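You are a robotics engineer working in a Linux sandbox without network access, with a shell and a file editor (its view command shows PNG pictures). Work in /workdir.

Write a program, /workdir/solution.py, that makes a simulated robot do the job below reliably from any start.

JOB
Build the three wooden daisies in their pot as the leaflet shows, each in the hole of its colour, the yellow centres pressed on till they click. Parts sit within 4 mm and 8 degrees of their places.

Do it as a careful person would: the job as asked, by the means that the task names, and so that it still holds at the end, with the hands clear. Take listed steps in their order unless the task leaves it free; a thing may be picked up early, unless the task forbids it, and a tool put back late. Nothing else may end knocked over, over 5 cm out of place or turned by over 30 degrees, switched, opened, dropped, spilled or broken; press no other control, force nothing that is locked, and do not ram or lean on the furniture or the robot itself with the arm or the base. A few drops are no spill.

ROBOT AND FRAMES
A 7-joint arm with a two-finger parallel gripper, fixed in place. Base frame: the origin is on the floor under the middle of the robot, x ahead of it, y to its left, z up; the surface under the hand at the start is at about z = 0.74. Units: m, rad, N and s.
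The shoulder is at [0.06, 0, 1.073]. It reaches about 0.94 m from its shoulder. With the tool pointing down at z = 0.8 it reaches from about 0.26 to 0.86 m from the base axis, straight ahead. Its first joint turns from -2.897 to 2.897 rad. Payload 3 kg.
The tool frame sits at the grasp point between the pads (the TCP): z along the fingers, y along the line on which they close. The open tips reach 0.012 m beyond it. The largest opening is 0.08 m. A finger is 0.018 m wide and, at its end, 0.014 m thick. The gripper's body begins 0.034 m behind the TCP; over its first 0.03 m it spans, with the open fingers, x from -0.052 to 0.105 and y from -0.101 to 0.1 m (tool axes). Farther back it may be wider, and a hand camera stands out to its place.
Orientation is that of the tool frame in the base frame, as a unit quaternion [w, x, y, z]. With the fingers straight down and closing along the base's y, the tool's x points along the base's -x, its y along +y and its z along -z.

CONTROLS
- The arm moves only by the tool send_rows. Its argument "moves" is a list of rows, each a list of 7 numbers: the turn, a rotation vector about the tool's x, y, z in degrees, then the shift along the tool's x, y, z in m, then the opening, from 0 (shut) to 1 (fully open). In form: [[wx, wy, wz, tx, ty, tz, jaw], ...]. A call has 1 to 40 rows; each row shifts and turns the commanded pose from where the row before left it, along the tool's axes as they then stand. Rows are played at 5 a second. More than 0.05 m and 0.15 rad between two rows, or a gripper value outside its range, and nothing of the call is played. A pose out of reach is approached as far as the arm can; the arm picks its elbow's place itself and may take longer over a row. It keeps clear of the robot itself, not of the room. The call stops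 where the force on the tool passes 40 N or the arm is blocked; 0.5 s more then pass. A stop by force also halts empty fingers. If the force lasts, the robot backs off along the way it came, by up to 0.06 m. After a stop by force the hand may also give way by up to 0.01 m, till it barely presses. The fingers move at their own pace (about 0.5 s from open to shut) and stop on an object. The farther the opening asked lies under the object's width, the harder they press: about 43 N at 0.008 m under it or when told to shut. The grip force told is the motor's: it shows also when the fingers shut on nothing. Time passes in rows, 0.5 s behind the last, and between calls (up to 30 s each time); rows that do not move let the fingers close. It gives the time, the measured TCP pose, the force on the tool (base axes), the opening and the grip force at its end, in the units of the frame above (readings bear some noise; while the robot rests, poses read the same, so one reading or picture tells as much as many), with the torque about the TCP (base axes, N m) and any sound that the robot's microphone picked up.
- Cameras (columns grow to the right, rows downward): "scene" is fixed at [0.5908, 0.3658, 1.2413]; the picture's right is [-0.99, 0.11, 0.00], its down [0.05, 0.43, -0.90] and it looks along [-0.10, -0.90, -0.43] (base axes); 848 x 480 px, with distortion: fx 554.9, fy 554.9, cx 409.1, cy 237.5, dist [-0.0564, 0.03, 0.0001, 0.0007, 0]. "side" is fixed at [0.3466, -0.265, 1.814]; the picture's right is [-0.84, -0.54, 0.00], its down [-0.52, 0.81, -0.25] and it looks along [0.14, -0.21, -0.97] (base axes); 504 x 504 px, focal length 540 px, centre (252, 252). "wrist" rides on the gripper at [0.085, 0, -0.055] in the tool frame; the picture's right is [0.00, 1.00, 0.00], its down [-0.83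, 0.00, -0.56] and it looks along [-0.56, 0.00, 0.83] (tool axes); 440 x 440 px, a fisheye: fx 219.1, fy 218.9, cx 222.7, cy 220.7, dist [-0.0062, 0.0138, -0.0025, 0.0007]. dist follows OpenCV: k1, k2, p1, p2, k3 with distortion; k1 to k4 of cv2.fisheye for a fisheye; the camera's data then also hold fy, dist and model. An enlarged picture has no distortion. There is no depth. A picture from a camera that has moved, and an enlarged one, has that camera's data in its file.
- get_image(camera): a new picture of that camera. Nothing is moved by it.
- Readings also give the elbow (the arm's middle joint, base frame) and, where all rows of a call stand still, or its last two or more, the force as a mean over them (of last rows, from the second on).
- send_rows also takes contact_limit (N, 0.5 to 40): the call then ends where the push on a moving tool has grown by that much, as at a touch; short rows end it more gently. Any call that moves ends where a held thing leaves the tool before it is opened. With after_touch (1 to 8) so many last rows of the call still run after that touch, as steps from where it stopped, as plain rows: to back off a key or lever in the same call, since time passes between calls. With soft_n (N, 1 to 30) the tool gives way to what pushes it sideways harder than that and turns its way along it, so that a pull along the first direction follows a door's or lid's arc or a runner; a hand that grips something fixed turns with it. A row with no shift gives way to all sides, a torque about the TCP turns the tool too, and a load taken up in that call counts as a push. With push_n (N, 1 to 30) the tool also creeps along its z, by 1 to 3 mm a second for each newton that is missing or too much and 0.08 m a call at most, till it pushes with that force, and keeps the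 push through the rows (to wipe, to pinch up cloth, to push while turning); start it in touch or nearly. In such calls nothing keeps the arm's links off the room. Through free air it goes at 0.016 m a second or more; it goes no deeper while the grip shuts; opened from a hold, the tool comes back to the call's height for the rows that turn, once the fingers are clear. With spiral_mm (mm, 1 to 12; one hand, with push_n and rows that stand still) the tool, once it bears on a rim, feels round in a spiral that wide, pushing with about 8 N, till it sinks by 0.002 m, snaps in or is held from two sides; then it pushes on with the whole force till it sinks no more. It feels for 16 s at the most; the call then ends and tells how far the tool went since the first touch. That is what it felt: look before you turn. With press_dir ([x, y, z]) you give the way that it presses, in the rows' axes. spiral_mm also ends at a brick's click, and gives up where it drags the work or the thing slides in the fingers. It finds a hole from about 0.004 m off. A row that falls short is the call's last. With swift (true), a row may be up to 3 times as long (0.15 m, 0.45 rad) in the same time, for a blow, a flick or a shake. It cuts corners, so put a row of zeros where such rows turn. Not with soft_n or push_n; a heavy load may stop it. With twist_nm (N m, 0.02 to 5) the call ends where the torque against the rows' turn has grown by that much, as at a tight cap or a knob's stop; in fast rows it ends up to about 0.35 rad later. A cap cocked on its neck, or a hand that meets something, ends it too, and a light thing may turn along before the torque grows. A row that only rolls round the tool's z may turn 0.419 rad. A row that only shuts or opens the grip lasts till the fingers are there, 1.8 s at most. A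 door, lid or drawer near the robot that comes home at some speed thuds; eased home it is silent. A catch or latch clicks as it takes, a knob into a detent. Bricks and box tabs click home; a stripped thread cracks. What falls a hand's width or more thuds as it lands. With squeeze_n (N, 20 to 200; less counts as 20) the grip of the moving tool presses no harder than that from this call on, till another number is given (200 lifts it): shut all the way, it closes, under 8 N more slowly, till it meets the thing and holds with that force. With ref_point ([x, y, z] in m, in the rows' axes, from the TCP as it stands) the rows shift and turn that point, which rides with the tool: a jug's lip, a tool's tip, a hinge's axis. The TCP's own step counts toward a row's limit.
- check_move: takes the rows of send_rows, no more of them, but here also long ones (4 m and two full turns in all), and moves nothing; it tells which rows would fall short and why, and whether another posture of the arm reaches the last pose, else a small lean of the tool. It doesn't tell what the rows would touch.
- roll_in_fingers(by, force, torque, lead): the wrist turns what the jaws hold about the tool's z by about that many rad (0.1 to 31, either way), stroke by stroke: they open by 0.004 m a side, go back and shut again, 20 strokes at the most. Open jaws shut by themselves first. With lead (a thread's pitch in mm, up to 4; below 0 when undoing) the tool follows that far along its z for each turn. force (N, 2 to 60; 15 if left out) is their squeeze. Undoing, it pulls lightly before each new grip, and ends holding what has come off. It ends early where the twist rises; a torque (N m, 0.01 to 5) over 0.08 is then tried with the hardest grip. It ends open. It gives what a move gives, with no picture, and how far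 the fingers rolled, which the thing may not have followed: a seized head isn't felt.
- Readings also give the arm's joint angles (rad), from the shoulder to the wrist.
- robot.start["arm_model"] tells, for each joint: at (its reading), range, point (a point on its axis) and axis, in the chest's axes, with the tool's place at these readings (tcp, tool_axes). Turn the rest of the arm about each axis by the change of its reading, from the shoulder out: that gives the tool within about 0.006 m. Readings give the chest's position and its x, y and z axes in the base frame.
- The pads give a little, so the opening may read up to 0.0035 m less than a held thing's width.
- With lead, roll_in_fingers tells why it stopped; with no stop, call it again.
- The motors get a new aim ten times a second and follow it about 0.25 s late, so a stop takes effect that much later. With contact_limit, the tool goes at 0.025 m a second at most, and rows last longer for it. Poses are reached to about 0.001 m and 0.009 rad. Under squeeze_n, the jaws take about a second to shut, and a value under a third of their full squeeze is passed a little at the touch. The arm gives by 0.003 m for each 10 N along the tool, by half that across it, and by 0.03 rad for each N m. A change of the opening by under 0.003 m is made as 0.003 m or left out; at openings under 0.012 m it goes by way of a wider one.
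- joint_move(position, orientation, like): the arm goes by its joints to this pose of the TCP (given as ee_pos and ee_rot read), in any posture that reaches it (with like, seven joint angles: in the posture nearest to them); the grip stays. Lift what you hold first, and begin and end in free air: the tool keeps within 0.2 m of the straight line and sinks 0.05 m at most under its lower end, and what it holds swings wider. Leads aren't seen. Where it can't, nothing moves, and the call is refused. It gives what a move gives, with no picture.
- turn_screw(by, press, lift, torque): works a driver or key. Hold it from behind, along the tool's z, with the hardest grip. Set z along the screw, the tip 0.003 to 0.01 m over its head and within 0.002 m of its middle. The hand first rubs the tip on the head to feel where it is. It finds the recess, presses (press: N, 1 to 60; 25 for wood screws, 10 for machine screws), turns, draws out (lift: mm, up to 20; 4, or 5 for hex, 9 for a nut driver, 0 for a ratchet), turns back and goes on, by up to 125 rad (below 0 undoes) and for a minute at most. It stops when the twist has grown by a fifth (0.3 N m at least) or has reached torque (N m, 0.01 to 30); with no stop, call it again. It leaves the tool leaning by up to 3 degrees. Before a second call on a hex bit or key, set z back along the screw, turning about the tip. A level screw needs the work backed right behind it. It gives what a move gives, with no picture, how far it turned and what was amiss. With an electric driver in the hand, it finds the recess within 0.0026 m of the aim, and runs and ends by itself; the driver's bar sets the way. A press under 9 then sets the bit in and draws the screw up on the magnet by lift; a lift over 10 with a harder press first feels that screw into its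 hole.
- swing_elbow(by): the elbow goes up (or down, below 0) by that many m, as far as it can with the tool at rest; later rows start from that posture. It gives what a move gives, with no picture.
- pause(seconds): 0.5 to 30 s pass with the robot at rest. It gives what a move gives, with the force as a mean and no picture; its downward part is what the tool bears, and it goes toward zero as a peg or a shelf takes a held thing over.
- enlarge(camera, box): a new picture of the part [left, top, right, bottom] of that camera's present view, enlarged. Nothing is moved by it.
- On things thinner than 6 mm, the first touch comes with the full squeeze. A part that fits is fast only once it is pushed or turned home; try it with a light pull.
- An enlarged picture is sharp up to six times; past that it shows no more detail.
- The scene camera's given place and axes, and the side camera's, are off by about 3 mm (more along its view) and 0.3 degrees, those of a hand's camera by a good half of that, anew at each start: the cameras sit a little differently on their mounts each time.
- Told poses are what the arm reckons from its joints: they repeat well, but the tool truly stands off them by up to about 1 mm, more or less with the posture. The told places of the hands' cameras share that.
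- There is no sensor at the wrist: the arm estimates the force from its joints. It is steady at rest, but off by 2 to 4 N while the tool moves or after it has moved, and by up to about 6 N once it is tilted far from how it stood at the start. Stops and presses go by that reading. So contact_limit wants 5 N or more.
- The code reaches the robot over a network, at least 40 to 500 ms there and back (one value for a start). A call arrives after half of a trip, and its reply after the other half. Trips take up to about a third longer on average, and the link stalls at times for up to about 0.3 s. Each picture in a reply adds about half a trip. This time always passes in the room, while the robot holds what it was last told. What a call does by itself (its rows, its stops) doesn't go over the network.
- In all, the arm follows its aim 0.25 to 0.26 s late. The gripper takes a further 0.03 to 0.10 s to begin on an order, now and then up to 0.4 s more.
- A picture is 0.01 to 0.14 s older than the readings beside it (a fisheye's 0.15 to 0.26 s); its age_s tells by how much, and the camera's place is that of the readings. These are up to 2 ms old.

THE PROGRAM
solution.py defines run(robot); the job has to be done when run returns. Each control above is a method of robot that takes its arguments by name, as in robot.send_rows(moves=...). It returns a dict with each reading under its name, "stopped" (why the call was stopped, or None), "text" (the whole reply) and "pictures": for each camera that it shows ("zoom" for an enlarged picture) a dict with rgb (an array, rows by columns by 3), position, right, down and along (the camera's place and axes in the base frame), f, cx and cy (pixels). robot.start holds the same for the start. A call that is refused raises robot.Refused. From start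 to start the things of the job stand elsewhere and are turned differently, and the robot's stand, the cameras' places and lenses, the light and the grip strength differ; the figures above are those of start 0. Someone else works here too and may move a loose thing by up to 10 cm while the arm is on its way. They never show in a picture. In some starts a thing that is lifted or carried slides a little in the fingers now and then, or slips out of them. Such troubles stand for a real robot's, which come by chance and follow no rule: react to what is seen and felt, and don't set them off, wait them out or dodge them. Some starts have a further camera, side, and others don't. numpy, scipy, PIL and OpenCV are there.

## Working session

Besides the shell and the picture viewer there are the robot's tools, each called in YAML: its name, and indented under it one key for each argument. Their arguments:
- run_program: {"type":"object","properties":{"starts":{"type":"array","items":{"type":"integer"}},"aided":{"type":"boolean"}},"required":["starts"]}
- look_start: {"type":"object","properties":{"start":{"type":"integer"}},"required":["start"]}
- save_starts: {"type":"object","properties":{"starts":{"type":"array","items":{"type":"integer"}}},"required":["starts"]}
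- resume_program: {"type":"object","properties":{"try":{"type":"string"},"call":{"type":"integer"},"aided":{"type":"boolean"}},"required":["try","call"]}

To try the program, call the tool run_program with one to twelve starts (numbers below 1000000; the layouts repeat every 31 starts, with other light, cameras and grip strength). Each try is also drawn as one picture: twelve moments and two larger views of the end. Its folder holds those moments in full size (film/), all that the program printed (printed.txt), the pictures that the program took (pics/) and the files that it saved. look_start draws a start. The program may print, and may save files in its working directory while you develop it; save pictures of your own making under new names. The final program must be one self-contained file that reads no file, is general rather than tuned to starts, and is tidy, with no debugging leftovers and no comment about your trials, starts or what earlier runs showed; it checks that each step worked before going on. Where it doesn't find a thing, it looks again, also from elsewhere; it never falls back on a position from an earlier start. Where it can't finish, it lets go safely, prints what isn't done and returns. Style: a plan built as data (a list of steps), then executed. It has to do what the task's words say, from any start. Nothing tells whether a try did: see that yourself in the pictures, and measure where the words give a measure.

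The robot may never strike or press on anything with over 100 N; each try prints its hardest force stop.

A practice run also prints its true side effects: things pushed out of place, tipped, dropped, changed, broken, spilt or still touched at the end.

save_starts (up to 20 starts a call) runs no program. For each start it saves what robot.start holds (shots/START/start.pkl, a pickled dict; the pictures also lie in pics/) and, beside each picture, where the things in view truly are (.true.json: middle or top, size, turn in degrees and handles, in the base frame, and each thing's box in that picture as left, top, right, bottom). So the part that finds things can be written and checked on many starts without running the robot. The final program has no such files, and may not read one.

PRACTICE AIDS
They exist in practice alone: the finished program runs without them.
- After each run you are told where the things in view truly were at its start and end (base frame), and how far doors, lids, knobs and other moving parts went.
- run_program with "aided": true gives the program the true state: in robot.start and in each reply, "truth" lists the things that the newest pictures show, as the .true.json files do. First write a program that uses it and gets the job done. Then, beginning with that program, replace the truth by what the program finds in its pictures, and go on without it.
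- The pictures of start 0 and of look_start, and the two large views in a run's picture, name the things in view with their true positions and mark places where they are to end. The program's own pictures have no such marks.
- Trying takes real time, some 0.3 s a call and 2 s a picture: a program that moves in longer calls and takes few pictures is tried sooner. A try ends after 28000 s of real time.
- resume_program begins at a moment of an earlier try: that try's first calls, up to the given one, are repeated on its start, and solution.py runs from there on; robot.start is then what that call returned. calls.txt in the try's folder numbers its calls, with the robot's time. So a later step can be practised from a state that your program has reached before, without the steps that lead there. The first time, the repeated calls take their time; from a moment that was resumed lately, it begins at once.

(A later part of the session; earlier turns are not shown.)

```bash
cd /workdir && cat dev/p2_vision.py
```

```text
# ---------------------------------------------------------------- pictures

# Middle hue, hue tolerance (degrees) and least saturation: in plain light, then in glare.
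HUES = {'green': [(138, 42, 0.22)], 'blue': [(200, 19, 0.36), (187, 17, 0.25)],
        'pink': [(333, 27, 0.20), (307, 21, 0.11)], 'yellow': [(50, 13, 0.48), (56, 12, 0.38)]}
POINTING_ERROR = 0.1 * DEG
GRAZING = np.sin(10 * DEG)


def ramp(value, middle, width):
    return np.clip((value - middle) / width + 0.5, 0, 1)


def camera_pose(picture):
    return pose(picture['position'], rigid([picture['right'], picture['down'], picture['along']]))


class View:
    """A picture, its camera, and the hand as it stood then."""

    def __init__(self, picture, camera=None, tool=None, opening=0.0, balance=(1, 1, 1)):
        self.lens = picture
        self.rgb = np.asarray(picture['rgb'], np.float32) * np.float32(balance)
        self.camera = camera_pose(picture) if camera is None else camera
        self.eye, self.tool = self.camera[:3, 3], tool
        self.hand = [] if tool is None else hand_solids(tool, opening)
        self.enlarged, self.cache = picture.get('model') != 'fisheye', {}

    def project(self, points):
        """Pixels (column, row) of points in the base frame."""
        q = (np.asarray(points) - self.eye) @ self.camera[:3, :3]
        k = self.lens.get('dist', (0, 0, 0, 0))
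        if self.lens.get('model') == 'fisheye':
            off = np.hypot(q[..., 0], q[..., 1]) + 1e-12
            a = np.arctan2(off, q[..., 2])
            scale = a * (1 + k[0] * a ** 2 + k[1] * a ** 4 + k[2] * a ** 6 + k[3] * a ** 8) / off
        else:
            depth = np.maximum(q[..., 2], 1e-4)
            r2 = np.minimum((q[..., 0] ** 2 + q[..., 1] ** 2) / depth ** 2, 2.0)
            scale = (1 + k[0] * r2 + k[1] * r2 ** 2) / depth
        focal = [self.lens['f'], self.lens.get('fy', self.lens['f'])]
        return q[..., :2] * scale[..., None] * focal + [self.lens['cx'], self.lens['cy']]

    def inside(self, pixels, border=3):
        size = np.array(self.rgb.shape[1::-1])
        within = ((pixels > border) & (pixels < size - 1 - border)).all(-1)
        if self.lens.get('model') == 'fisheye':
            within &= np.linalg.norm(pixels - size / 2, axis=-1) < 0.52 * size[0]
        return within

    def hidden(self, points, solids, slack=0.15 * MM):
        return hidden(self.eye, points, self.hand + list(solids), slack)

    def likeness(self, colour):
        """How well each pixel fits a colour, from 0 to 1."""
        if colour not in self.cache:
            soft = cv2.GaussianBlur(self.rgb, (0, 0), 0.8) / 255
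            hue, saturation, value = cv2.split(cv2.cvtColor(soft, cv2.COLOR_RGB2HSV))
            if colour == 'any':
                fits = np.ones_like(value)
            elif colour == 'white':
                fits = ((1 - ramp(saturation, 0.25, 0.1)) * ramp(value, 0.25, 0.2)
                        * (1 - self.likeness('pink')))
            else:
                fits = ramp(value, 0.04, 0.04) * np.max(
                    [ramp(tolerance, np.abs(wrap(hue - middle, 360)), 0.4 * tolerance)
                     * ramp(saturation, least, 0.5 * min(least, 0.24))
                     for middle, tolerance, least in HUES[colour]], 0)
            self.cache[colour] = fits.astype(np.float32)
        return self.cache[colour]

    def slopes(self, blur):
        """The gradient of log brightness per channel, scaled to the height of a step."""
        if blur not in self.cache:
            soft = cv2.GaussianBlur(np.log(self.rgb + 20), (0, 0), blur)
            gain = 2.5 * np.hypot(blur, 0.9) / 8 / np.sqrt(3)
            self.cache[blur] = [cv2.Sobel(soft, cv2.CV_32F, *order, scale=gain)
                                for order in ((1, 0), (0, 1))]
        return self.cache[blur]


def sample(image, pixels):
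    pixels = pixels.astype(np.float32)
    return cv2.remap(image, pixels[..., 0], pixels[..., 1], cv2.INTER_LINEAR,
                     borderMode=cv2.BORDER_REPLICATE)


def hidden(eye, points, solids, slack=0.15 * MM):
    """Which points cannot be seen from the eye for the (Convex, pose) pairs."""
    covered = np.zeros(len(points), bool)
    for piece, T in solids:
        back = inverse(T)
        start, ends = apply(back, eye), apply(back, points)
        middle, sight = (piece.low + piece.high) / 2 - start, ends - start
        along = np.clip(sight @ middle / (sight * sight).sum(1), 0, 1)
        near = ~covered & (np.linalg.norm(sight * along[:, None] - middle, axis=1)
                           < np.linalg.norm(piece.high - piece.low) / 2 - min(slack, 0))
        if near.any():
            covered[near] = piece.hides(start, ends[near], slack)
    return covered


# ---------------------------------------------------------------- laying a shape over pictures

def outline(shape, T, view, screens, most):
    """Indices of the shape's edge points that show in a view, and which border the background."""
    point, _, first, second = shape.edges.transpose(1, 0, 2)
    sight = unit(apply(inverse(T), view.eye) - point)
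    facing1, facing2 = (first * sight).sum(1), (second * sight).sum(1)
    contour = ((facing1 > 0) != (facing2 > 0)) & ~shape.is_rim
    crease = (facing1 > 0) & (facing2 > 0) & ((first * second).sum(1) < 0.5)
    chosen = np.flatnonzero(np.where(shape.is_rim, facing1 > GRAZING, contour | crease))
    chosen = chosen[view.inside(view.project(apply(T, point[chosen])))]
    if len(chosen) > 2 * most:
        chosen = chosen[np.linspace(0, len(chosen) - 1, 2 * most).astype(int)]
    world, own = apply(T, point[chosen]), [(piece, T) for piece in shape.pieces]
    covered = view.hidden(world, screens) | (~shape.is_rim[chosen] & hidden(view.eye, world, own))
    chosen = chosen[~covered]
    if len(chosen) > most:
        chosen = chosen[np.linspace(0, len(chosen) - 1, most).astype(int)]
    beside = apply(T, point[chosen] + 1.0 * MM * unit(first[chosen] + second[chosen]))
    beyond = view.eye + 3 * (beside - view.eye)
    outer = contour[chosen] & ~hidden(view.eye, beyond, own, 0.0)
    plain = outer | (np.maximum(facing1, facing2)[chosen] > GRAZING)
    return chosen[plain], outer[plain]


def match_edges(shape, T, view, chosen, outer, reach):
    """Look across each edge point for the picture's edge.

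    Gives the points, the directions in which they were sought (base frame), how far off
    the edge is there (m), the size of a pixel there (m) and how convincing the edge is.
    """
    point, tangent, first, second = shape.edges[chosen].transpose(1, 0, 2)
    point, tangent = apply(T, point), tangent @ T[:3, :3].T
    across = unit(np.cross(tangent, point - view.eye))
    sight = unit(point - view.eye)
    outward = np.where(shape.is_rim[chosen, None], second, unit(first) + unit(second)) @ T[:3, :3].T
    across *= np.where((across * (outward - sight * (outward * sight).sum(1, keepdims=True))).sum(1)
                       < 0, -1, 1)[:, None]
    pixel = view.project(point)
    ahead = unit(view.project(point + 1e-4 * tangent) - pixel)
    normal = ahead[:, ::-1] * [1, -1]
    gain = ((view.project(point + 1e-4 * across) - pixel) * normal).sum(1) / 1e-4
    normal *= np.sign(gain)[:, None]
    grain = 1 / np.maximum(np.abs(gain), 1.0)
    span = max(reach / np.median(grain), 3.0)
    stride = 1 if span < 14 else 2 if span < 36 else 3
    steps = np.arange(-int(span / stride) - 1, int(span / stride) + 2) * stride
    lines = pixel[:, None] + steps[:, None] * normal[:, None]
    gx, gy = (sample(g, lines) for g in view.slopes(0.9 * stride))
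    nx, ny = normal[:, 0, None, None], normal[:, 1, None, None]
    height = np.linalg.norm(gx * nx + gy * ny, axis=2)
    strength = np.maximum(height - np.linalg.norm(gx * ny - gy * nx, axis=2), 0)
    merit = strength ** 2 / (strength ** 2 + 0.09 ** 2) * (0.75 + 0.25 * np.minimum(strength, 1))
    merit *= view.inside(lines, 1)
    for colour in set(shape.colours[chosen]) - {'any'}:
        rows = shape.colours[chosen] == colour
        near = 1.5 + stride
        within, deeper, without = (
            sample(view.likeness(colour), lines[rows] + aside * normal[rows, None])
            for aside in (-near, -max(near, 1.2 * MM / np.median(grain)), near))
        merit[rows] *= 0.08 + 0.92 * np.maximum(within, 0.9 * deeper)
        if colour != 'white':
            merit[rows] *= 1 - 0.7 * without * outer[rows, None]
    left, middle, right = height[:, :-2], height[:, 1:-1], height[:, 2:]
    merit = merit[:, 1:-1] * ((middle >= left) & (middle > right))
    best = (merit * np.exp(-(steps[1:-1] / span) ** 2 * 1.5)).argmax(1)
    at = np.arange(len(best)), best
    curvature = np.minimum(left[at] - 2 * middle[at] + right[at], -1e-6)
    between = 0.5 * (left[at] - right[at]) / curvature
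    offset = (steps[1:-1][best] + stride * np.clip(between, -0.5, 0.5)) * grain
    return point, across, offset, grain, merit[at]


def fit(shape, guess, views, leeway, reach=4 * MM, screens=(), held=False, pivot=None, most=260):
    """The pose near the guess at which the shape's edges lie on those of the views.

    leeway: the doubt in the guess, as three shifts (mm) and three turns (degrees) about the
    pivot.  With held, poses and leeway are in the tool's frame, else in the base frame.
    Several views may each see the shape a little shifted, as the camera never points quite as
    told.  Gives the pose and the share of the edges that were found.
    """
    pivot = shape.middle if pivot is None else pivot
    frames = [view.tool if held else np.eye(4) for view in views]
    astray = [POINTING_ERROR * np.linalg.norm(apply(F @ guess, pivot) - view.eye) * (len(views) > 1)
              for view, F in zip(views, frames)]
    doubts = np.r_[np.multiply(leeway, [MM] * 3 + [DEG] * 3), np.repeat(astray, 3)]
    prior, moved, T = np.diag(1 / (doubts + 1e-7) ** 2), np.zeros(len(doubts)), guess
    reaches = [max(reach * 0.62 ** (k // 2), 0.4 * MM) for k in range(14)]
    for count, reach in enumerate(reaches[:reaches.index(reaches[-1]) + 2]):
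        seen = [shifted(F @ T, by) for F, by in zip(frames, moved[6:].reshape(-1, 3))]
        if count in (0, 2, 5, 8):
            shown = [outline(shape, W, view, screens, most) for view, W in zip(views, seen)]
        found = []
        for view, F, W, own, (chosen, outer) in zip(views, frames, seen, np.eye(len(views)), shown):
            if len(chosen) > 5:
                point, across, offset, grain, merit = match_edges(
                    shape, W, view, chosen, outer, reach)
                twist = np.cross(point - apply(W, pivot), across)
                rows = np.hstack([across @ F[:3, :3], twist @ F[:3, :3], np.kron(own, across)])
                share = np.full(len(merit), min(1, 30 / len(merit)))
                found.append((rows, offset, grain, merit, share))
        if not found:
            return guess, 0.0
        rows, offset, grain, merit, share = (np.concatenate(column) for column in zip(*found))
        noise = np.maximum(0.7 * grain, 0.2 * reach)
        step = np.zeros(len(moved))
        for _ in range(4):
            stray = (offset - rows @ step) / (1.5 * noise)
            weight = share * merit / noise ** 2 / (1 + stray ** 2)
            step = np.linalg.solve((rows.T * weight) @ rows + prior,
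                                   (rows.T * weight) @ offset - prior @ moved)
        moved += step
        axes = turn(step[3:6]) @ T[:3, :3]
        T = pose(apply(T, pivot) + step[:3] - axes @ pivot, axes)
    miss = (offset - rows @ step) / np.maximum(1.8 * grain, 0.35 * MM)
    return T, float(np.mean(merit * np.exp(-miss ** 2)))


def best_fit(shape, guesses, *arguments, **options):
    """The best of the fits from several guesses, of which the first is the likeliest."""
    fits = [fit(shape, guess, *arguments, **options) for guess in guesses]
    return max(fits, key=lambda entry: entry[1] * (1.12 if entry is fits[0] else 1))
```

```bash
cd /workdir && cat dev/p1_geom.py
```

```text
"""Build the three wooden daisies in their pot, in the leaflet's order.

Every part is found by laying its drawing over the hand camera's pictures.
Grasps and paths are chosen against a model of the hand, the forearm and the
things on the table.  The job itself is the list PLAN near the end.
"""
import functools
import itertools
import operator
from dataclasses import dataclass, field, replace

import cv2
import numpy as np
from scipy.ndimage import maximum_filter1d
from scipy.spatial import ConvexHull
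from scipy.spatial.transform import Rotation

MM = 0.001
DEG = np.pi / 180
UP = np.array([0.0, 0.0, 1.0])
TABLE_Z = 0.74
FIRST, COST = operator.itemgetter(0), operator.attrgetter('cost')   # keys to sort by


# ---------------------------------------------------------------- geometry

def pose(place=(0, 0, 0), axes=None):
    T = np.eye(4)
    T[:3, 3] = place
    if axes is not None:
        T[:3, :3] = axes
    return T


def turn(vector):
    return cv2.Rodrigues(np.asarray(vector, float))[0]


def turn_between(A, B):
    """Rotation vector, in A's axes, from the axes of pose A to those of B."""
    return Rotation.from_matrix(A[:3, :3].T @ B[:3, :3]).as_rotvec()


def upright(place, spin=0.0):
    return pose(place, turn(spin * UP))


def apply(T, points):
    return np.asarray(points) @ T[:3, :3].T + T[:3, 3]


def inverse(T):
    return pose(-T[:3, :3].T @ T[:3, 3], T[:3, :3].T)


def shifted(T, by):
    return pose(T[:3, 3] + by, T[:3, :3])


def spun(T, by):
    """A pose turned about its own z axis."""
    return T @ upright((0, 0, 0), by)


def rigid(axes):
    """The rotation nearest to axes that were told in a few decimals."""
    return Rotation.from_matrix(np.array(axes, float).T).as_matrix()


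def unit(v):
    return v / np.maximum(np.linalg.norm(v, axis=-1, keepdims=True), 1e-12)


def wrap(angle, period=2 * np.pi):
    return (angle + period / 2) % period - period / 2


def spin_of(T):
    return np.arctan2(T[1, 0] - T[0, 1], T[0, 0] + T[1, 1])


def lean_of(T):
    return np.arccos(np.clip(T[2, 2], -1, 1))


def bearing(vector):
    return np.arctan2(vector[1], vector[0])


def level(angle):
    return np.array([np.cos(angle), np.sin(angle), 0.0])


def circle(radius, z, count):
    return np.array([radius * level(a) + z * UP for a in np.arange(count) * 2 * np.pi / count])


class Convex:
    """A convex solid, from its corners in mm."""

    def __init__(self, corners, colour=None):
        self.hull = ConvexHull(np.asarray(corners, float) * MM)
        self.corners = self.hull.points[self.hull.vertices]
        first = np.unique(self.hull.equations.round(5) + 0.0, axis=0, return_index=True)[1]
        self.planes = self.hull.equations[first]
        self.low, self.high = self.corners.min(0), self.corners.max(0)
        self.colour = colour

    def heights(self, points):
        return points @ self.planes[:, :3].T + self.planes[:, 3]

    def distance(self, points):
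        """Signed distance, a little too small off the corners."""
        return self.heights(points).max(-1)

    def hides(self, eye, points, slack):
        """Which sight lines from the eye to the points pass deeper than slack through it."""
        a, b = self.heights(eye) + slack, self.heights(points) + slack
        cross = a / np.where(np.abs(a - b) < 1e-12, 1e-12, a - b)
        enter = np.where(a > 0, np.where(b > 0, 2.0, cross), 0.0).max(1)
        leave = np.where((a <= 0) & (b > 0), cross, 1.0).min(1)
        return enter < leave

    def edges(self, spacing):
        """Rows of point, tangent and the normals of the two faces, along all edges."""
        rows, normals = [], self.hull.equations[:, :3]
        for i, neighbours in enumerate(self.hull.neighbors):
            for k, j in enumerate(neighbours):
                if j > i and normals[i] @ normals[j] < 0.99999:
                    a, b = self.hull.points[np.delete(self.hull.simplices[i], k)]
                    count = round(np.linalg.norm(b - a) / spacing + 0.1) or int(spacing > 2 * MM)
                    rows += [(a + (b - a) * (n + 0.5) / count, unit(b - a), normals[i], normals[j])
                             for n in range(count)]
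        return np.array(rows)

    def skin(self, spacing):
        """Points all over the surface."""
        points = [self.corners]
        for a, b, c in self.hull.points[self.hull.simplices]:
            count = int(max(np.linalg.norm([b - a, c - a, c - b], axis=1)) / spacing * 2) + 1
            u, v = (m.ravel() / count for m in np.mgrid[:count + 1, :count + 1])
            points.append((a + np.outer(u, b - a) + np.outer(v, c - a))[u + v <= 1])
        points = np.vstack(points)
        first = np.unique((points / spacing).round(), axis=0, return_index=True)[1]
        return points[np.union1d(first, np.arange(len(self.corners)))]


def block(xs, ys, zs, colour=None):
    return Convex(list(itertools.product(xs, ys, zs)), colour)


def turned(profile, colour=None, at=(0, 0), sides=32):
    """A solid of revolution from (radius, z) pairs."""
    return Convex(np.vstack([circle(r, z, sides) for r, z in profile]) + [*at, 0], colour)


def rod(radius, z0, z1, at=(0, 0)):
    """A coarse prism round a cylinder."""
    return turned([(radius * 1.035, z0), (radius * 1.035, z1)], at=at, sides=12)


def rim(radius, z, colour, at=(0, 0), facing=1, hole=False):
    """The edge of a disc or of a hole on a level face, in the rows of Convex.edges."""
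    out = circle(1.0, 0.0, int(np.clip(8 * radius, 28, 120)))
    points = (out * radius + [*at, z]) * MM
    return np.stack([points, np.cross(UP, out), np.tile(facing * UP, (len(out), 1)),
                     -out if hole else out], 1), colour


class Shape:
    """What a thing looks like (pieces, rims) and the room that it takes (bulk)."""

    def __init__(self, pieces, rims=(), bulk=None, spacing=1.2 * MM):
        self.pieces, self.bulk = pieces, bulk or pieces
        groups = []
        for piece in pieces:
            rows = piece.edges(spacing)
            for other in pieces:
                if other is not piece:
                    rows = rows[other.distance(rows[:, 0]) > 0.02 * MM]
            groups.append((rows, piece.colour))
        solid = sum(len(rows) for rows, _ in groups)
        groups += rims
        self.edges = np.concatenate([rows for rows, _ in groups])
        self.colours = np.array([colour or 'any' for rows, colour in groups for _ in rows])
        self.is_rim = np.arange(len(self.edges)) >= solid
        self.corners = np.vstack([piece.corners for piece in pieces] or [self.edges[:, 0]])
        self.middle = (self.corners.min(0) + self.corners.max(0)) / 2
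        self.radius = np.linalg.norm(self.corners - self.middle, axis=1).max()


# ---------------------------------------------------------------- the kit, in mm

class Grip:
    """Where the pads can take a part.

    They are width apart and turned from the part's frame by one of the spins.  They touch it
    over the heights span, on lines that run along its axis and lie so far to the side.  The
    fingertips keep a gap from the floor.  Endwise, they close along the axis, which does only
    for laying the part down elsewhere.
    """

    def __init__(self, width, span, spins=(0,), lines=(0,), gap=1.8, cost=0.0, endwise=False):
        self.width, self.gap, self.cost, self.endwise = width * MM, gap * MM, cost, endwise
        self.span, self.lines = np.multiply(span, MM), np.multiply(lines, MM)
        self.spins, self.middle = np.multiply(spins, DEG), self.span.mean() * UP


class Kind(Shape):
    """A loose part.  Its frame has z along its axis and the origin under its foot.

    order: how many times it repeats round the axis (0: round).  rests: the leans in which it
    can be set down, each with the tips from which it still falls into that lean (degrees).
    """

    def __init__(self, name, colour, order, pieces, rims, bulk, grips, rests):
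        self.is_stem = name.endswith('stem')
        super().__init__(pieces, rims, bulk, (2.5 if self.is_stem else 1.2) * MM)
        self.name, self.colour, self.order = name, colour, order
        self.grips, self.rests = grips, rests
        self.height = self.corners[:, 2].max()
        self.skin = np.vstack([piece.skin(4 * MM) for piece in bulk])

    def spins(self):
        """The turns about the axis after which it looks the same."""
        return np.linspace(0, 2 * np.pi, self.order or 24, endpoint=False)


def stem(colour, length, tip):
    neck = length - tip
    pieces = [turned([(3.2, 0), (4, 0.8), (4, neck - 0.1), (3.9, neck)], 'green'),
              turned([(2.5, neck + 0.05), (2.5, length - 0.8), (1.7, length)], colour)]
    grips = [Grip(8, (top - 18, top), gap=1.1, cost=4.0 * (top < neck))
             for top in np.linspace(neck, 18, 2 + neck // 40)]
    kind = Kind(f'{colour} stem', 'green', 0, pieces, [], [rod(4, 0, neck), rod(2.5, neck, length)],
                grips + [Grip(5, (length - 16, length), gap=1.1, cost=5.0)], {90: (0,)})
    kind.neck = neck * MM
    kind.colours[kind.edges[:, 0, 2] > (length - 0.5) * MM] = 'any'
    return kind


def petals(count, half_outline, z0, z1, colour):
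    flat = [(x, side * y) for x, y in half_outline for side in (1, -1)]
    corners = np.array([(x, y, z) for x, y in flat for z in (z0, z1)])
    return [Convex(corners @ turn(UP * 2 * np.pi * k / count).T, colour) for k in range(count)]


def large_bloom(colour):
    pieces = petals(10, [(0, 1.0), (20.8, 5.85), (25.3, 4.2), (27, 0)], 6.2, 14, colour)
    pieces.append(turned([(8, 0), (8, 6.2)], 'green'))
    rims = [rim(2.9, 14, colour, hole=True), rim(2.9, 0, 'green', facing=-1, hole=True)]
    by_four_petals = Grip(51.4, (6, 14), lines=(-4.5, 4.5))
    by_two_tips = Grip(54, (6, 14), spins=(18,), gap=1.4, cost=4.0)
    askew = Grip(53.3, (6, 14), spins=(-9, 9), lines=(-4.5, 4.5), gap=1.4, cost=6.0)
    return Kind(f'large {colour} bloom', colour, 10, pieces, rims, [rod(26.5, 6, 14), rod(8, 0, 6)],
                [by_four_petals, by_two_tips, askew], {0: (0, 13, 26, 69)})


def small_bloom(colour):
    pieces = petals(8, [(0, 1.1), (13.6, 4.75), (16.8, 3.45), (18, 0)], 0, 8, colour)
    rims = [rim(2.9, 8, colour, hole=True), rim(2.9, 0, colour, facing=-1, hole=True)]
    return Kind(f'small {colour} bloom', colour, 8, pieces, rims, [rod(17.5, 0, 8)],
                [Grip(33.7, (0, 8), spins=(22.5,), lines=(-3.5, 3.5))], {0: (0, 13, 26)})


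def sleeve():
    root, along = np.array([7.0, 0, 5.0]), np.array([20.3, 0, 16.0])
    across, face = np.array([0, 6.4, 0]), 0.9 * np.cross(unit(along), [0, 1, 0])
    leaf = np.array([root + t * along + side * abs(np.sin(np.pi * t)) ** 0.87 * across + skin * face
                     for t in np.linspace(0, 1, 11) for side in (1, -1) for skin in (1, -1)])
    leaves = [Convex(leaf, 'green'), Convex(leaf * [-1, -1, 1], 'green')]
    tube = turned([(7.6, 0), (8, 0.4), (8, 25.6), (7.6, 26)], 'green')
    rims = [rim(4.5, 25.3, 'green', hole=True), rim(4.5, 0.7, 'green', facing=-1, hole=True)]
    by_tube = Grip(16, (11, 26), spins=range(-80, 100, 10))
    by_leaves = Grip(55.8, (17.5, 24.5), spins=(90,), cost=4.0)
    by_ends = Grip(26, (0, 26), cost=4.0, endwise=True)
    return Kind('leaf sleeve', 'green', 2, [tube] + leaves, rims, [rod(8, 0, 26)] + leaves,
                [by_tube, by_leaves, by_ends], {0: (0, 9, 18), 90: (0,)})


def centre():
    dome = turned([(8.55, 0), (9, 1), (9, 8.8), (7.4, 12.3), (4, 14.4), (0.1, 15)], 'yellow')
    rims = [rim(2.7, 0.7, 'yellow', facing=-1, hole=True)]
    return Kind('yellow centre', 'yellow', 0, [dome], rims,
                [turned([(9.3, 0), (9.3, 10), (4, 15)], sides=12)],
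                [Grip(18, (1, 9))], {0: (0, 13, 26), 90: (0,)})


KINDS = {kind.name: kind for kind in (
    stem('blue', 102, 23), stem('pink', 130, 31), stem('white', 160, 31), sleeve(),
    large_bloom('blue'), large_bloom('pink'), large_bloom('white'),
    small_bloom('white'), small_bloom('pink'), centre())}

# The pot's frame lies in the middle of its top, with the white hole toward y.
HOLES = {colour: 40 * level(angle * DEG)[:2]
         for colour, angle in (('white', 90), ('pink', 210), ('blue', 330))}
LEAF_SPINS = {'blue': 0.0, 'pink': 60 * DEG, 'white': 120 * DEG}
SPIN_WITHIN = 5 * DEG
HOLE_DEPTH = 24 * MM
POT_HEIGHT, POT_TOP_RADIUS = 56 * MM, 62 * MM
POT = Shape([], [rim(12.5, 0.3, colour, at) for colour, at in HOLES.items()]
            + [rim(4.5, 0.3, colour, at, hole=True) for colour, at in HOLES.items()]
            + [rim(59, 0, 'white', hole=True)],
            [turned([(66.5, -56), (66.5, -3), (63.5, 0)], sides=24)])

# The board's frame lies in the middle of its top, with the rack toward -x and y.
BOARD_THICKNESS, RAIL_HEIGHT = 9 * MM, 6 * MM
POT_ON_BOARD = pose((0, -20 * MM, POT_HEIGHT))
BEHIND_POT = np.array([0, 120, 50]) * MM    # where the stems and the leaflet keep the hand out
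RACK_SEATS = [np.array([x, 100, 4]) * MM for x in (-290, -220, -150)]
TABLE = block((-1200, 1200), (-500, 600), (-200, -9))
PLATE = block((-410, 410), (-170, 170), (-9, 0))
RACK = block((-308, -132), (85, 115), (0, 24))
RAILS = [block((x - 13.5, x + 13.5), (-38, 8), (0, 5.5)) for x in (160, 245)]
BOARD = Shape([PLATE, RACK], spacing=10 * MM, bulk=(
    [TABLE, PLATE, RACK] + [rod(3.5, 0, 12, (x, -10)) for x in (-290, -220, -150)]
    + [rod(2, 0, 12, (x, 85)) for x in (145, 235, 325)] + RAILS))

# The leaflet's frame lies on the table, under the middle of its lower edge.
LEAFLET_TOP = np.array([0, 148, 257])
SHEET = Convex([[x, y, 0] + k * LEAFLET_TOP for x in (-210, 210) for y in (0, 3) for k in (0, 1)],
               'white')
LEAFLET = Shape([SHEET], spacing=8 * MM,
                bulk=[SHEET, block((-210, 210), (0, 150), (0, 3))])
WALL = Convex(list(itertools.product((-900, 900), (175, 400), (0, 900))))


# ---------------------------------------------------------------- the hand, in mm

TIP_Z = 12.2 * MM
PAD_Z, PAD_HALF = 3.4 * MM, 8.8 * MM
SHUT_TIPS = np.array([9, 15]) * MM     # half their size along the tool's x and y
FULL_OPENING = 0.08
CAMERA_CORNERS = [(95, -48.5), (75, -62), (86, -79), (106, -65.5)]
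PALM = [block((-21, 21), (-104, 104), (-100, -35)),
        block((-30, 30), (-90, 108), (-135, -100)),
        rod(45, -250, -100),
        block((-52, -30), (-18, 18), (-80, -42)),
        Convex([(x, y, z) for x, z in CAMERA_CORNERS for y in (-13, 13)]),
        Convex([(x, y, z + dz) for x, z in ((82, -70), (22, -94))
                for y in (-6, 6) for dz in (-6, 6)])]
FINGERS = {side: [block((-8.9, 8.9), (0, side * 15), (-5.6, 12.2)),
                  Convex([(sx * x, side * y, z) for sx in (-1, 1) for x, y, z in (
                      (9, 8.5, -5.6), (9, 19, -5.6), (10.5, 26.5, -24), (10.5, 26.5, -37),
                      (10.5, 12, -37))])] for side in (1, -1)}


def finger_marks(side):
    """The edges of an open fingertip that the hand camera sees."""
    rows = []
    for ends in (((8.75, 40.5, 10.15), (8.75, 53, 10.15)), ((8.75, 49.55, 8), (8.75, 49.55, -4.5)),
                 ((8.75, 53.85, 9), (8.75, 54.3, -4.5)), ((8, 48.15, -5.25), (-8, 48.15, -5.25)),
                 ((-8.75, 40.5, -5.05), (-8.75, 47.5, -5.05))):
        a, b = np.array(ends) * [MM, side * MM, MM]
        rows += [(a + t * (b - a), unit(b - a), (1, 0, 0), (0, side, 1))
                 for t in np.linspace(0, 1, 16)]
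    return np.array(rows, float), None


OPEN_FINGERTIPS = Shape([], [finger_marks(1), finger_marks(-1)])


def hand_solids(tool, opening):
    """The parts of the hand that can hide something, each with its pose."""
    return [(PALM[0], tool)] + [(piece, tool @ pose((0, side * opening / 2, 0)))
                                for side, pieces in FINGERS.items() for piece in pieces]


def tool_axes(heading, tilt=0.0):
    """The fingers point down, the camera looks toward the heading, and a tilt lowers it."""
    return turn(heading * UP) @ turn([0, -tilt, 0]) @ np.diag([-1.0, 1.0, -1.0])
```

```bash
cd /workdir && sed -n 1,290p dev/p6_job.py
```

```text
# ---------------------------------------------------------------- building

DETOUR_COST = 6.0
STEEPEST_PLACING = 100 * DEG
RELEASE_PLAY = 4 * MM
RELEASES = [(0.8 * MM, 53 * DEG), (4 * MM, 53 * DEG), (32 * MM, 90 * DEG)]   # gap, lean of the tool
CENTRE_FREE_DEPTH = 7 * MM
NUDGES = sorted((1.2 * MM * np.array([i + j % 2 / 2, 0.87 * j])
                 for i in range(-5, 6) for j in range(-2, 3)),
                key=lambda nudge: np.hypot(nudge[0] / 1.6, nudge[1]))[:25]
PRESS_FORCES = (19, 25, 31)
GIVE = 0.56 * MM        # of the arm, for each newton that it presses down with
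SWERVE = 0.25           # of the tool away from the robot, as a share of that
PLUMB_WITHIN = 2.4 * MM
LONGEST_PUSH = 35 * DEG
RUN_UP = 6 * MM
SHOVE_LENGTHS = np.arange(10, 85, 10) * MM


@dataclass(eq=False)
class Choice:
    """A part and a grasp; on a detour the part is first set down, to be taken anew."""
    cost: float
    part: Part
    grasp: Grasp
    detour: bool


def hover_height(part, tool):
    """How far over a pose the fingertips are clear of a part."""
    return max(apply(part.pose, part.kind.corners)[:, 2].max() - tool[2, 3] + 26 * MM, 30 * MM)


def travel_on_stem(kind, hold, scene, daisy):
    """Heights of a part's foot over its seat: where it meets its mate, where it enters
    the close fit, and where the fingers let go of it."""
    if kind.is_stem:
        return HOLE_DEPTH, HOLE_DEPTH, 0.0
    stem = scene.stack(daisy)[0]
    seat = apply(inverse(stem.pose), scene.seat(kind, daisy)[:3, 3])[2]
    top = stem.kind.height - seat
    if kind.name == 'leaf sleeve':
        return top, stem.kind.neck - seat, top - inverse(hold)[2, 3] - 28 * MM
    return top, top, top - CENTRE_FREE_DEPTH if kind.name == 'yellow centre' else 0.0


class Builder(Lookout):
    """Picks parts up and builds them in."""

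    setbacks = 0    # mishaps since the load was picked up
    unseen = False  # whether the load did not show in the fingers when it was last looked for
    touched = ()    # grasp poses on the way to which the fingers met something

    # choosing

    def placings(self, kind, grip, hold, daisy, scene):
        """The turns on its seat in which a part that is held so can be built in, with costs."""
        if grip.endwise or hold[2, 2] >= -np.cos(STEEPEST_PLACING):
            return []
        room, seat = Room(scene.solids()), scene.seat(kind, daisy)
        meet, _, release = travel_on_stem(kind, hold, scene, daisy)
        found = []
        for spin in kind.spins():
            tool = seat @ upright(max(release, 2 * MM) * UP, spin) @ inverse(hold)
            cost = awkwardness(self.hand.chain, room, tool, grip.width + 2 * RELEASE_PLAY,
                               max(meet - release + 20 * MM, 45 * MM))
            found += [] if cost is None else [(cost, spin)]
        return sorted(found)

    def free_spots(self, kind, near, scene):
        """The places along the front of the board with the most room round them."""
        room = Room(scene.screens())
        spots = [apply(scene.board, (x, y, 0)) for x in np.arange(-0.34, 0.35, 0.04)
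                 for y in (-0.125, -0.085)]
        free = [room.gaps((spot + 10 * MM * UP)[None], 0.0, 0.1).min() for spot in spots]
        order = np.argsort(0.05 * np.linalg.norm(spots - near, axis=1) - free)
        return [spots[i] for i in order[:5] if free[i] > min(kind.radius, 35 * MM) + 25 * MM]

    def best_setting_down(self, kind, grip, hold, near, scene):
        """The cost of setting a held part on a free spot, its pose as it is let go and its pose
        at rest; or None.  One that cannot be stood up is laid so that the hand can lean over it."""
        chain, room, things = self.hand.chain, Room(scene.solids()), Room(scene.screens())
        spots = self.free_spots(kind, near, scene)
        across = level(0) if grip.endwise else hold[1, :3]

        def laid(spot, heading, angle, gap):
            axes = turn(heading * UP) @ turn(across * angle * DEG)
            height = gap - (kind.corners @ axes[2]).min()
            return pose(spot - axes @ kind.middle * [1, 1, 0] + height * UP, axes)

        def taking_anew(T):
            place, top = apply(T, kind.middle) + 8 * MM * UP, bearing(T[:3, 2])
            costs = [awkwardness(chain, room, pose(place, axes), 0.04, 0.03)
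                     for axes in (tool_axes(top, -45 * DEG), tool_axes(top + np.pi, 30 * DEG))]
            away = T[:3, 2] @ unit(place - chain.shoulder)
            return 5 + 2 * away + min(cost or 8 for cost in costs)

        for (gap, steepest), (lean, tips), spot in itertools.product(
                RELEASES, kind.rests.items(), spots):
            found = []
            for side, tip, heading in itertools.product({lean, -lean}, {*tips, *np.negative(tips)},
                                                        np.arange(0, 360, 30) * DEG):
                T = laid(spot, heading, side + tip, gap)
                tool = T @ inverse(hold)
                if (tool[2, 2] >= -np.cos(steepest)
                        or things.gaps(apply(T, kind.skin), 12 * MM).min() <= 0):
                    continue
                cost = awkwardness(chain, room, tool, grip.width + 2 * RELEASE_PLAY, 0.04)
                if cost is not None:
                    at_rest = laid(spot, heading, side, 0.0)
                    later = taking_anew(at_rest) if lean else 0.0
                    found.append((cost + (tip / 25) ** 2 + later, T, at_rest))
            if found:
                return min(found, key=FIRST)
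        return None

    def approach_cost(self, part, scene):
        """A function that gives the cost of coming down to a grasp; None if it can't be done."""
        others, itself = Room(scene.solids([part])), Room([(p, part.pose) for p in part.kind.bulk])

        def cost(grasp):
            tool = part.pose @ inverse(grasp.hold)
            if itself.gaps(apply(tool, PALM_SKIN), 2 * MM).min() <= 0:
                return None
            rise = hover_height(part, tool)
            cost = awkwardness(self.hand.chain, others, tool, grasp.opening, rise)
            touches = sum(np.linalg.norm(T[:3, 3] - tool[:3, 3]) < 8 * MM
                          and abs(T[:3, 1] @ tool[:3, 1]) > np.cos(15 * DEG) for T in self.touched)
            return cost and cost + 3 * touches
        return functools.cache(cost)

    def can_take(self, part, scene, options):
        return any(cost is not None for cost in map(self.approach_cost(part, scene), options))

    def choices(self, part, daisy, detour_cost=DETOUR_COST):
        """The ways to get a part to a daisy, or without a daisy to a free spot; the best first."""
        kind, scene, found, ends = part.kind, self.scene, [], {}
        rest, approach = scene.without(part), self.approach_cost(part, scene)
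        options = [(grasp.cost + (detour_cost if detour else ((grasp.tilt / DEG + 4) / 35) ** 2),
                    grasp, detour)
                   for grasp in grasps(part, scene) for detour in {True, daisy is None}]
        for cost, grasp, detour in sorted(options, key=FIRST):
            worthwhile = found[3].cost - 0.5 if len(found) > 3 else np.inf
            if cost > worthwhile or approach(grasp) is None or cost + approach(grasp) > worthwhile:
                continue
            grip, hold = grasp.grip, grasp.hold
            skew = wrap(bearing(hold[1, :2]), np.pi) if kind.order == 2 else 0
            key = detour, grip, *np.round([grasp.tilt, skew, 200 * hold[2, 3]], 1)
            if key not in ends and detour:
                ends[key] = self.best_setting_down(kind, grip, hold, part.middle(), rest)
            elif key not in ends:
                ends[key] = min(self.placings(kind, grip, hold, daisy, rest), default=None)
            if ends[key] is not None:
                found.append(Choice(cost + approach(grasp) + ends[key][0], part, grasp, detour))
                found.sort(key=COST)
        return found

    # picking up and setting down

    def come_over(self, choices):
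        """Bring the open fingers over the first choice that has a clear way, and give that."""
        hand = self.hand
        hand.lift_elbow()
        for choice in choices[:8]:
            tool = choice.part.pose @ inverse(choice.grasp.hold)
            hand.grip(choice.grasp.opening)
            legs = self.way_to(shifted(tool, hover_height(choice.part, tool) * UP))
            if legs:
                hand.go(legs)
                return choice
        return None

    def forget(self, part):
        self.scene.parts.remove(part)
        self.last_seen = part.middle()

    def look_again(self, part):
        """Measure a loose part from close by; it may have been moved since it was seen."""
        scene, kind = self.scene, part.kind
        view = self.hand.close_up(part.middle(), kind.radius + 8 * MM)
        screens = scene.screens([part])
        if kind.is_stem and lean_of(part.pose) < 10 * DEG:
            T, score = fit(kind, part.pose, [view], (1, 1, 0.5, 0.6, 0.6, 0), 3 * MM, screens,
                           pivot=np.zeros(3))
        else:
            T, score = refit(kind, part.pose, [view], scene, screens)
        if score < 0.3 or np.linalg.norm(apply(T, kind.middle) - part.middle()) > 6 * MM:
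            self.forget(part)
            raise Mishap(f'the {kind.name} is not where it was')
        part.pose = T

    def check_place(self, part):
        """Make sure that a part and its neighbours lie as they did when the grasp was chosen."""
        scene, before = self.scene, part.pose
        self.look_again(part)
        known = list(scene.parts)
        self.search([None], part.middle(), 0.1)
        if scene.parts != known:
            raise Mishap(f'things have moved near the {part.kind.name}')
        if (before[:3, 2] @ part.pose[:3, 2] < np.cos(6 * DEG)
                or abs(apply(before, part.kind.middle)[2] - part.middle()[2]) > 3 * MM):
            raise Mishap(f'the {part.kind.name} lies otherwise than it seemed')

    def pick(self, choice):
        hand, part, kind, grasp = self.hand, choice.part, choice.part.kind, choice.grasp
        self.check_place(part)
        tool = part.pose @ inverse(grasp.hold)
        stopped = hand.feel(shifted(tool, 4 * MM * UP), stride=5 * MM)
        if not stopped:
            hand.settle(shifted(tool, 4 * MM * UP), PAD_Z * UP, 0.5 * MM)
            stopped = hand.feel(tool)
        self.forget(part)
        if stopped and hand.tool[2, 3] > tool[2, 3] + 2.5 * MM:
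            self.touched += (tool,)
            raise Mishap(f'the fingers touched something over the {kind.name}')
        hand.grip(0.0)
        hold = inverse(hand.tool) @ part.pose
        self.load, self.grip, self.setbacks, self.unseen = kind, grasp.grip, 0, False
        self.hold = shifted(hold, -apply(hold, grasp.grip.middle) * [0, 1, 0])
        if not self.holding():
            raise Mishap(f'the fingers did not close on the {kind.name}')
        stopped = hand.shift(32 * MM * UP, stride=6 * MM)
        if stopped:
            raise Mishap(f'lifting the {kind.name}: {stopped}')
        self.measure_hold()

    def holding(self):
        width = self.grip.width
        return max(width - 4.5 * MM, 3 * MM) < self.hand.opening < width + 3 * MM

    def check_load(self):
        if not self.holding():
            raise Mishap(f'the {self.load.name} has left the fingers')

    def measure_hold(self):
        """Find the held part in the fingers; tells whether it has slid or turned much."""
        hand, kind, before = self.hand, self.load, self.hold
        self.check_load()
        view = hand.close_up(apply(hand.tool @ before, kind.middle), 0.9 * kind.radius + 12 * MM)
        pads, down = pose(PAD_Z * UP), -hand.tool[2, :3] * [1, 0, 1]
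        pivot = apply(inverse(before), PAD_Z * UP)
        blind = kind.is_stem and view.hidden(apply(view.tool, before[None, :3, 3]), ())[0]

        def search(slides, tips, spins, leeway):
            if blind:   # with its foot hidden, a stem's tilt cannot be seen
                tips, leeway = (0,), (1.5, 1, 0.5, 1, 0.1, 1)
            holds = [shifted(before, slide * MM * down) for slide in slides]
            guesses = [pads @ pose(axes=turn([0, tip * DEG, 0])) @ inverse(pads) @ T
                       for T in holds for tip in tips]
            guesses += [spun(T, spin * DEG) for T in holds for spin in spins]
            return best_fit(kind, guesses, [view], leeway, 2.5 * MM, held=True, pivot=pivot)

        hold, score = search(
            (0, 3, 6.5), (0, -9, 9) if kind.order else (0, -3, 3) if kind.is_stem else (0,),
            [spin for spin in (-30, -20, -10, 10, 20, 30)
             if len(self.grip.spins) > 1 and abs(spin) < 180 / kind.order],
            (1.2, 1.2, 1.2, 1, 3, 3) if kind.order else (0.7, 1, 1.5, 1, 0.5, 1))
        if score < 0.5:
            wider = search(range(-4, 50 if kind.is_stem else 18, 4), range(-35, 36, 7), (),
                           (1.2, 1.2, 2.5, 1, 4, 2))
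            hold, score = wider if wider[1] > score + 0.1 else (hold, score)
        self.unseen = score < 0.22
        if self.unseen:
            raise Mishap(f'the {kind.name} does not show in the fingers')
        self.hold = hold
        return (np.linalg.norm(apply(hold, pivot) - apply(before, pivot)) > 5 * MM
                or np.linalg.norm(turn_between(before, hold)) > 6 * DEG)

    def let_go(self, around=()):
        """Open the fingers and draw them up, clear of the load and of the parts around."""
        hand, part, self.load = self.hand, Part(self.load, self.hand.tool @ self.hold), None
        self.last_seen = part.middle()
        hand.grip(min(self.grip.width + 2 * RELEASE_PLAY, FULL_OPENING))
        rise = max(hover_height(other, hand.tool) for other in (part, *around))
        hand.shift(rise * UP, stride=8 * MM)

    def unload(self):
        """Let go of a load as it hangs, as low as it goes, over a free spot if there is a way."""
        hand, room = self.hand, Room(self.scene.solids())
        for spot in self.free_spots(self.load, hand.tool[:3, 3], self.scene):
            axes = tool_axes(bearing(spot - hand.chain.shoulder))
            legs = self.way_to(pose(spot + 0.2 * UP, axes))
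            if legs:
                hand.go(legs)
                break
        opening = hand.opening + 2 * RELEASE_PLAY
        down = itertools.takewhile(
            lambda T: awkwardness(hand.chain, room, T, opening, 0.0) is not None,
```

```bash
cd /workdir && grep -n "^def \|^class " dev/p3_plan.py dev/p4_robot.py; cat dev/dbg.py; cat dev/reg.py; cat dev/build.sh; cat t_id.py
```

```text
dev/p3_plan.py:10:class Chain:
dev/p3_plan.py:67:def heading_and_lean(tool):
dev/p3_plan.py:74:def outer_skin(pieces, spacing):
dev/p3_plan.py:83:def hand_skin(opening, load=()):
dev/p3_plan.py:90:class Room:
dev/p3_plan.py:117:def awkwardness(chain, room, tool, opening, rise):
dev/p3_plan.py:141:def straight(start, by, stride):
dev/p3_plan.py:146:def crossing(start, goal, swing, righted):
dev/p3_plan.py:164:def clear_heights(room, poses, skin, low):
dev/p3_plan.py:180:def route(chain, room, angles, start, goal, skin, low):
dev/p3_plan.py:214:def way_out(room, start, skin):
dev/p3_plan.py:231:class Grasp:
dev/p3_plan.py:239:def pad_place(part, grip, axes, opening, scene):
dev/p3_plan.py:276:def grasps(part, scene):
dev/p4_robot.py:9:class Mishap(Exception):
dev/p4_robot.py:13:class Hand:
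dev/p4_robot.py:135:class Part:
dev/p4_robot.py:145:class Patch:
dev/p4_robot.py:169:class Scene:
dev/p4_robot.py:268:def patches(view, colours, middle, half, scene=None, known=(), grain=1.5 * MM):
dev/p4_robot.py:292:def pot_guesses(view):
dev/p4_robot.py:310:def tidy(kind, T):
dev/p4_robot.py:319:def resting_poses(kind, patch, scene):
dev/p4_robot.py:358:def right_side_up(kind, T, view, screens):
dev/p4_robot.py:375:def visible_share(kind, T, view, screens):
dev/p4_robot.py:380:def refit(kind, T, views, scene, screens):
dev/p4_robot.py:396:def identify(sightings, scene, screens):


# ======== practice logging (not part of the final program)
import os, sys, time, pickle
np.set_printoptions(precision=2,suppress=True,linewidth=190)
_LOG=open('log.txt','w'); _T0=time.time(); _N=[0]; _TRUTH={}; _CALLS=[0]
def log(*a): print(f'[{time.time()-_T0:5.0f} c{_CALLS[0]}]',*a,file=_LOG,flush=True)
_print=print
def print(*a,**k):
    if 'file' in k or not str(a[0]).startswith('  '): _print(*a,**k)
    if 'file' not in k: log('PRINT',*a)
def ps(T): return f"{np.round(T[:3,3]*1000,1)} lean {lean_of(T)/DEG:.1f} spin {spin_of(T)/DEG:.1f}"
def pt(T):
    h,l=heading_and_lean(T); return f"{np.round(T[:3,3]*1000,1)} head {h/DEG:.0f} tilt {-l[1]/DEG:.0f} roll {l[0]/DEG:.0f}"
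def overlay(shape,T,view,screens=(),held=False):
    im=np.ascontiguousarray(np.clip(view.rgb,0,255).astype(np.uint8)[:,:,::-1])
    W=view.tool@T if held else T
    ch,outer=outline(shape,W,view,screens,200)
    for (u,v),o in zip(view.project(apply(W,shape.edges[ch,0])),outer):
        cv2.circle(im,(int(u*16),int(v*16)),11,(0,0,255) if o else (0,255,255),-1,cv2.LINE_AA,4)
    return im
def _name(shape): return getattr(shape,'name',None) or [k for k,v in globals().items() if v is shape][0]
def _near(name,p):
    n={'yellow centre':'daisy centre','blue stem':'short stem','pink stem':'medium stem','white stem':'long stem'}.get(name,name)
    c=[t for t in _TRUTH.get('all',[]) if t['name']==n]
    if not c: return ''
    t=min(c,key=lambda t:np.linalg.norm(t['centre']-p)); return f"err {(p-t['centre'])*1000} (true yaw {t['yaw']} tilt {t['tilt']})"
_PICS={}
class _P(pickle.Pickler):
    def persistent_id(s,o):
        if isinstance(o,View): return ('view',*o.lens['_id'],o.camera,o.tool,o.hand,o._bal)
        if isinstance(o,(Convex,Shape)): return ('obj',GER[id(o)])
_vinit=View.__init__
def _vi(self,picture,camera=None,tool=None,opening=0.0,balance=(1,1,1)):
    _vinit(self,picture,camera,tool,opening,balance); self._bal=balance
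View.__init__=_vi
_fit=fit
def fit(shape,guess,views,leeway,reach=4*MM,screens=(),held=False,pivot=None,most=260):
    T,s=_fit(shape,guess,views,leeway,reach,screens,held,pivot,most)
    who=sys._getframe(1).f_code.co_name
    if most>=200 and who not in ('find_leaflet','find_stems','<listcomp>','<dictcomp>','best_fit'): _report(who,shape,guess,views,leeway,reach,screens,held,pivot,T,s)
    return T,s
_best=best_fit
def best_fit(shape,guesses,views,leeway,reach=4*MM,screens=(),held=False,pivot=None):
    T,s=_best(shape,guesses,views,leeway,reach,screens,held,pivot)
    _report(sys._getframe(1).f_code.co_name.replace('search','measure_hold'),shape,guesses[0],views,leeway,reach,screens,held,pivot,T,s); return T,s
def _report(who,shape,guess,views,leeway,reach,screens,held,pivot,T,s):
    if 1:
        _N[0]+=1; name=_name(shape); W=views[-1].tool@T if held and views else T
        log(f'  fit#{_N[0]} {who} {name}{" held" if held else ""} n={len(views)} score {s:.2f} {ps(T) if not held else T[:3,3]*1000} moved {(T[:3,3]-guess[:3,3])*1000} {turn_between(guess,T)/DEG}',_near(name,apply(W,shape.middle)))
        os.makedirs('fits',exist_ok=True)
        _P(open(f'fits/{_N[0]:03d}.pkl','wb')).dump(dict(shape=shape,guess=guess,views=views,leeway=leeway,reach=reach,screens=list(screens),held=held,pivot=pivot,result=T,score=s,who=who,truth=_TRUTH.get('all')))
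        if views: cv2.imwrite(f'fits/{_N[0]:03d}.jpg',np.hstack([overlay(shape,T,v,screens,held) for v in views]))
class _Robot:
    def __init__(s,r): s._r=r; s.start=r.start; s.Refused=r.Refused
    def __getattr__(s,n):
        f=getattr(s._r,n)
        def g(**k):
            _CALLS[0]+=1
            try: r=f(**k)
            except Exception as e: log('REFUSED',n,e); raise
            for c,p in (r.get('pictures') or {}).items(): p['_id']=(_CALLS[0],c)
            if r.get('truth') is not None:
                seen=r['truth']; _TRUTH['all']=seen+[t for t in _TRUTH.get('all',[]) if not any(u['name']==t['name'] and (np.linalg.norm(np.subtract(u['centre'],t['centre']))<.02 or t['name'] not in('daisy centre','leaf sleeve')) for u in seen)]
            if n=='swing_elbow': log('    swing',np.array(r['ee_pos'])*1000,'q',np.array(r['joint angles']),r['stopped'])
            if n=='send_rows':
                o={a:b for a,b in k.items() if a!='moves'}
                if o or r['stopped'] or r.get('heard') or len(k['moves'])>3: log(f'    rows {len(k["moves"])} {o} ->',np.array(r['ee_pos'])*1000,'F',r['ft_force'],'open',r['opening'],r['finger_force'],'q',np.array(r['joint angles']),(r['stopped'] or '')[:150],r.get('heard') or '')
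            return r
        return g
_identify=identify
def identify(sightings,scene,screens):
    t=time.time(); p=_identify(sightings,scene,screens); f=sightings[0]
    log('identify',f.colour,len(sightings),'at',apply(inverse(scene.board),f.middle)*1000,f'area {f.area*1e6:.0f} len {f.length*1000:.0f} ->',p and p.kind.name,f'{time.time()-t:.1f}s')
    if 1:
        _N[0]+=1; os.makedirs('fits',exist_ok=True); log(f'  ident#{_N[0]}')
        _P(open(f'fits/{_N[0]:03d}.pkl','wb')).dump(dict(sightings=[s.__dict__ for s in sightings],scene=dict(pot=scene.pot,board=scene.board,leaflet=scene.leaflet),parts=[(q.kind.name,q.pose,q.daisy) for q in scene.parts],truth=_TRUTH.get('all')))
    if p is None: _N[0]+=1; log(f'  pic#{_N[0]}'); cv2.imwrite(f'fits/{_N[0]:03d}.jpg',np.hstack([np.clip(s.view.rgb,0,255).astype(np.uint8)[:,:,::-1] for s in sightings]))
    return p
_route=route
def route(chain,room,angles,start,goal,skin,low):
    t=time.time(); legs=_route(chain,room,angles,start,goal,skin,low)
    log('  route to',pt(goal),legs and [len(l) for l in legs],legs and [int(T[2,3]*1000) for T in legs[1][::6]],f'{time.time()-t:.1f}s'); return legs
_choices=Builder.choices
def _ch(self,part,daisy,*a):
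    t=time.time(); c=_choices(self,part,daisy,*a)
    log(' choices',part.kind.name,apply(inverse(self.scene.board),part.middle())*1000,len(c),[(float(round(x.cost,1)),round(x.grasp.tilt/DEG),int(x.detour)) for x in c[:4]],f'{time.time()-t:.1f}s'); return c
Builder.choices=_ch
_shoves=Builder.shoves
def _sh(self,part):
    t=time.time(); c=_shoves(self,part); log(' shoves',part.kind.name,ps(part.pose),len(c),c and (pt(c[0][0]),(c[0][-1]-c[0][0])[:3,3]*1000),f'{time.time()-t:.1f}s'); _print('shove',part.kind.name,len(c)); return c
Builder.shoves=_sh
def save_state(b,step):
    os.makedirs('states',exist_ok=True)
    h={k:v for k,v in b.hand.__dict__.items() if k not in('robot','chain','lens')}
    d=dict(hand=h,chain=b.hand.chain.__dict__,lens={k:v for k,v in b.hand.lens.items() if k!='rgb'},scene=dict(pot=b.scene.pot,board=b.scene.board,leaflet=b.scene.leaflet),
           parts=[(p.kind.name,p.pose,p.daisy) for p in b.scene.parts],step=next((i for i,s in enumerate(PLAN) if s is step),-1))
    pickle.dump(d,open(f'states/{_CALLS[0]}.pkl','wb'))
def load_state(robot,d):
    b=Builder.__new__(Builder); b.hand=Hand.__new__(Hand); b.hand.__dict__.update(d['hand']); b.hand.robot=robot
    b.hand.chain=Chain.__new__(Chain); b.hand.chain.__dict__.update(d['chain']); b.hand.lens=dict(d['lens'],rgb=np.zeros((440,440,3),np.uint8))
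    b.scene=Scene(**d['scene'],parts=[Part(KINDS[n],T,da) for n,T,da in d['parts']]); b.load=b.grip=b.hold=b.last_seen=None
    return b
_carry=carry_out
def carry_out(builder,step):
    log('=== STEP',step); save_state(builder,step); r=_carry(builder,step); sc=builder.scene
    if step.action=='survey' and r: pickle.dump(dict(pot=sc.pot,board=sc.board,leaflet=sc.leaflet,parts=[(p.kind.name,p.pose) for p in sc.parts]),open('scene.pkl','wb'))
    return r
_run=run
def run(robot):
    try: (globals().get('experiment') or _run)(_Robot(robot))
    except Exception:
        import traceback; log(traceback.format_exc()); raise
REG={}
for _n,_s in [*KINDS.items(),('POT',POT),('BOARD',BOARD),('LEAFLET',LEAFLET),('TIPS',OPEN_FINGERTIPS)]:
    REG[_n]=_s
    for _a in ('pieces','bulk'):
        for _i,_p in enumerate(getattr(_s,_a)): REG[f'{_n}.{_a}.{_i}']=_p
for _i,_p in enumerate(PALM+FINGERS[1]+FINGERS[-1]+[WALL]): REG[f'hand.{_i}']=_p
GER={id(v):k for k,v in REG.items()}
#!/bin/bash
# usage: dev/build.sh [dbg] [extra file]
cd /workdir; cat dev/p[0-9]*.py $2 > solution.py; [ "$1" = dbg ] && cat dev/reg.py dev/dbg.py >> solution.py; python3 -c "import ast;ast.parse(open('solution.py').read())"; wc -l solution.py
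exec(open('dev/lib.py').read())
np.set_printoptions(precision=1,suppress=True,linewidth=180)
for run,ns in (('019_start3',(54,57,60,61,63,65,80,94)),('019_start14',(43,)),('019_start12',(58,61))):
    for n in ns:
        s,sc,tr=load_ident('runs/'+run,n); t=time.time(); p=identify(s,sc,sc.screens())
        print(run,n,p and (p.kind.name,p.middle()*1000,round(lean_of(p.pose)/DEG)),f'{time.time()-t:.1f}s')
        if p and n in (43,58,60,94):
            b=load_builder('runs/'+run); b.scene=sc; sc.parts.append(p); t=time.time()
            c=b.choices(p,p.kind.name.split()[0]); print('    ',len(c),[(round(x.cost,1),round(x.grasp.tilt/DEG),x.grasp.grip.span*1000,x.detour) for x in c[:3]],f'{time.time()-t:.1f}s')
```

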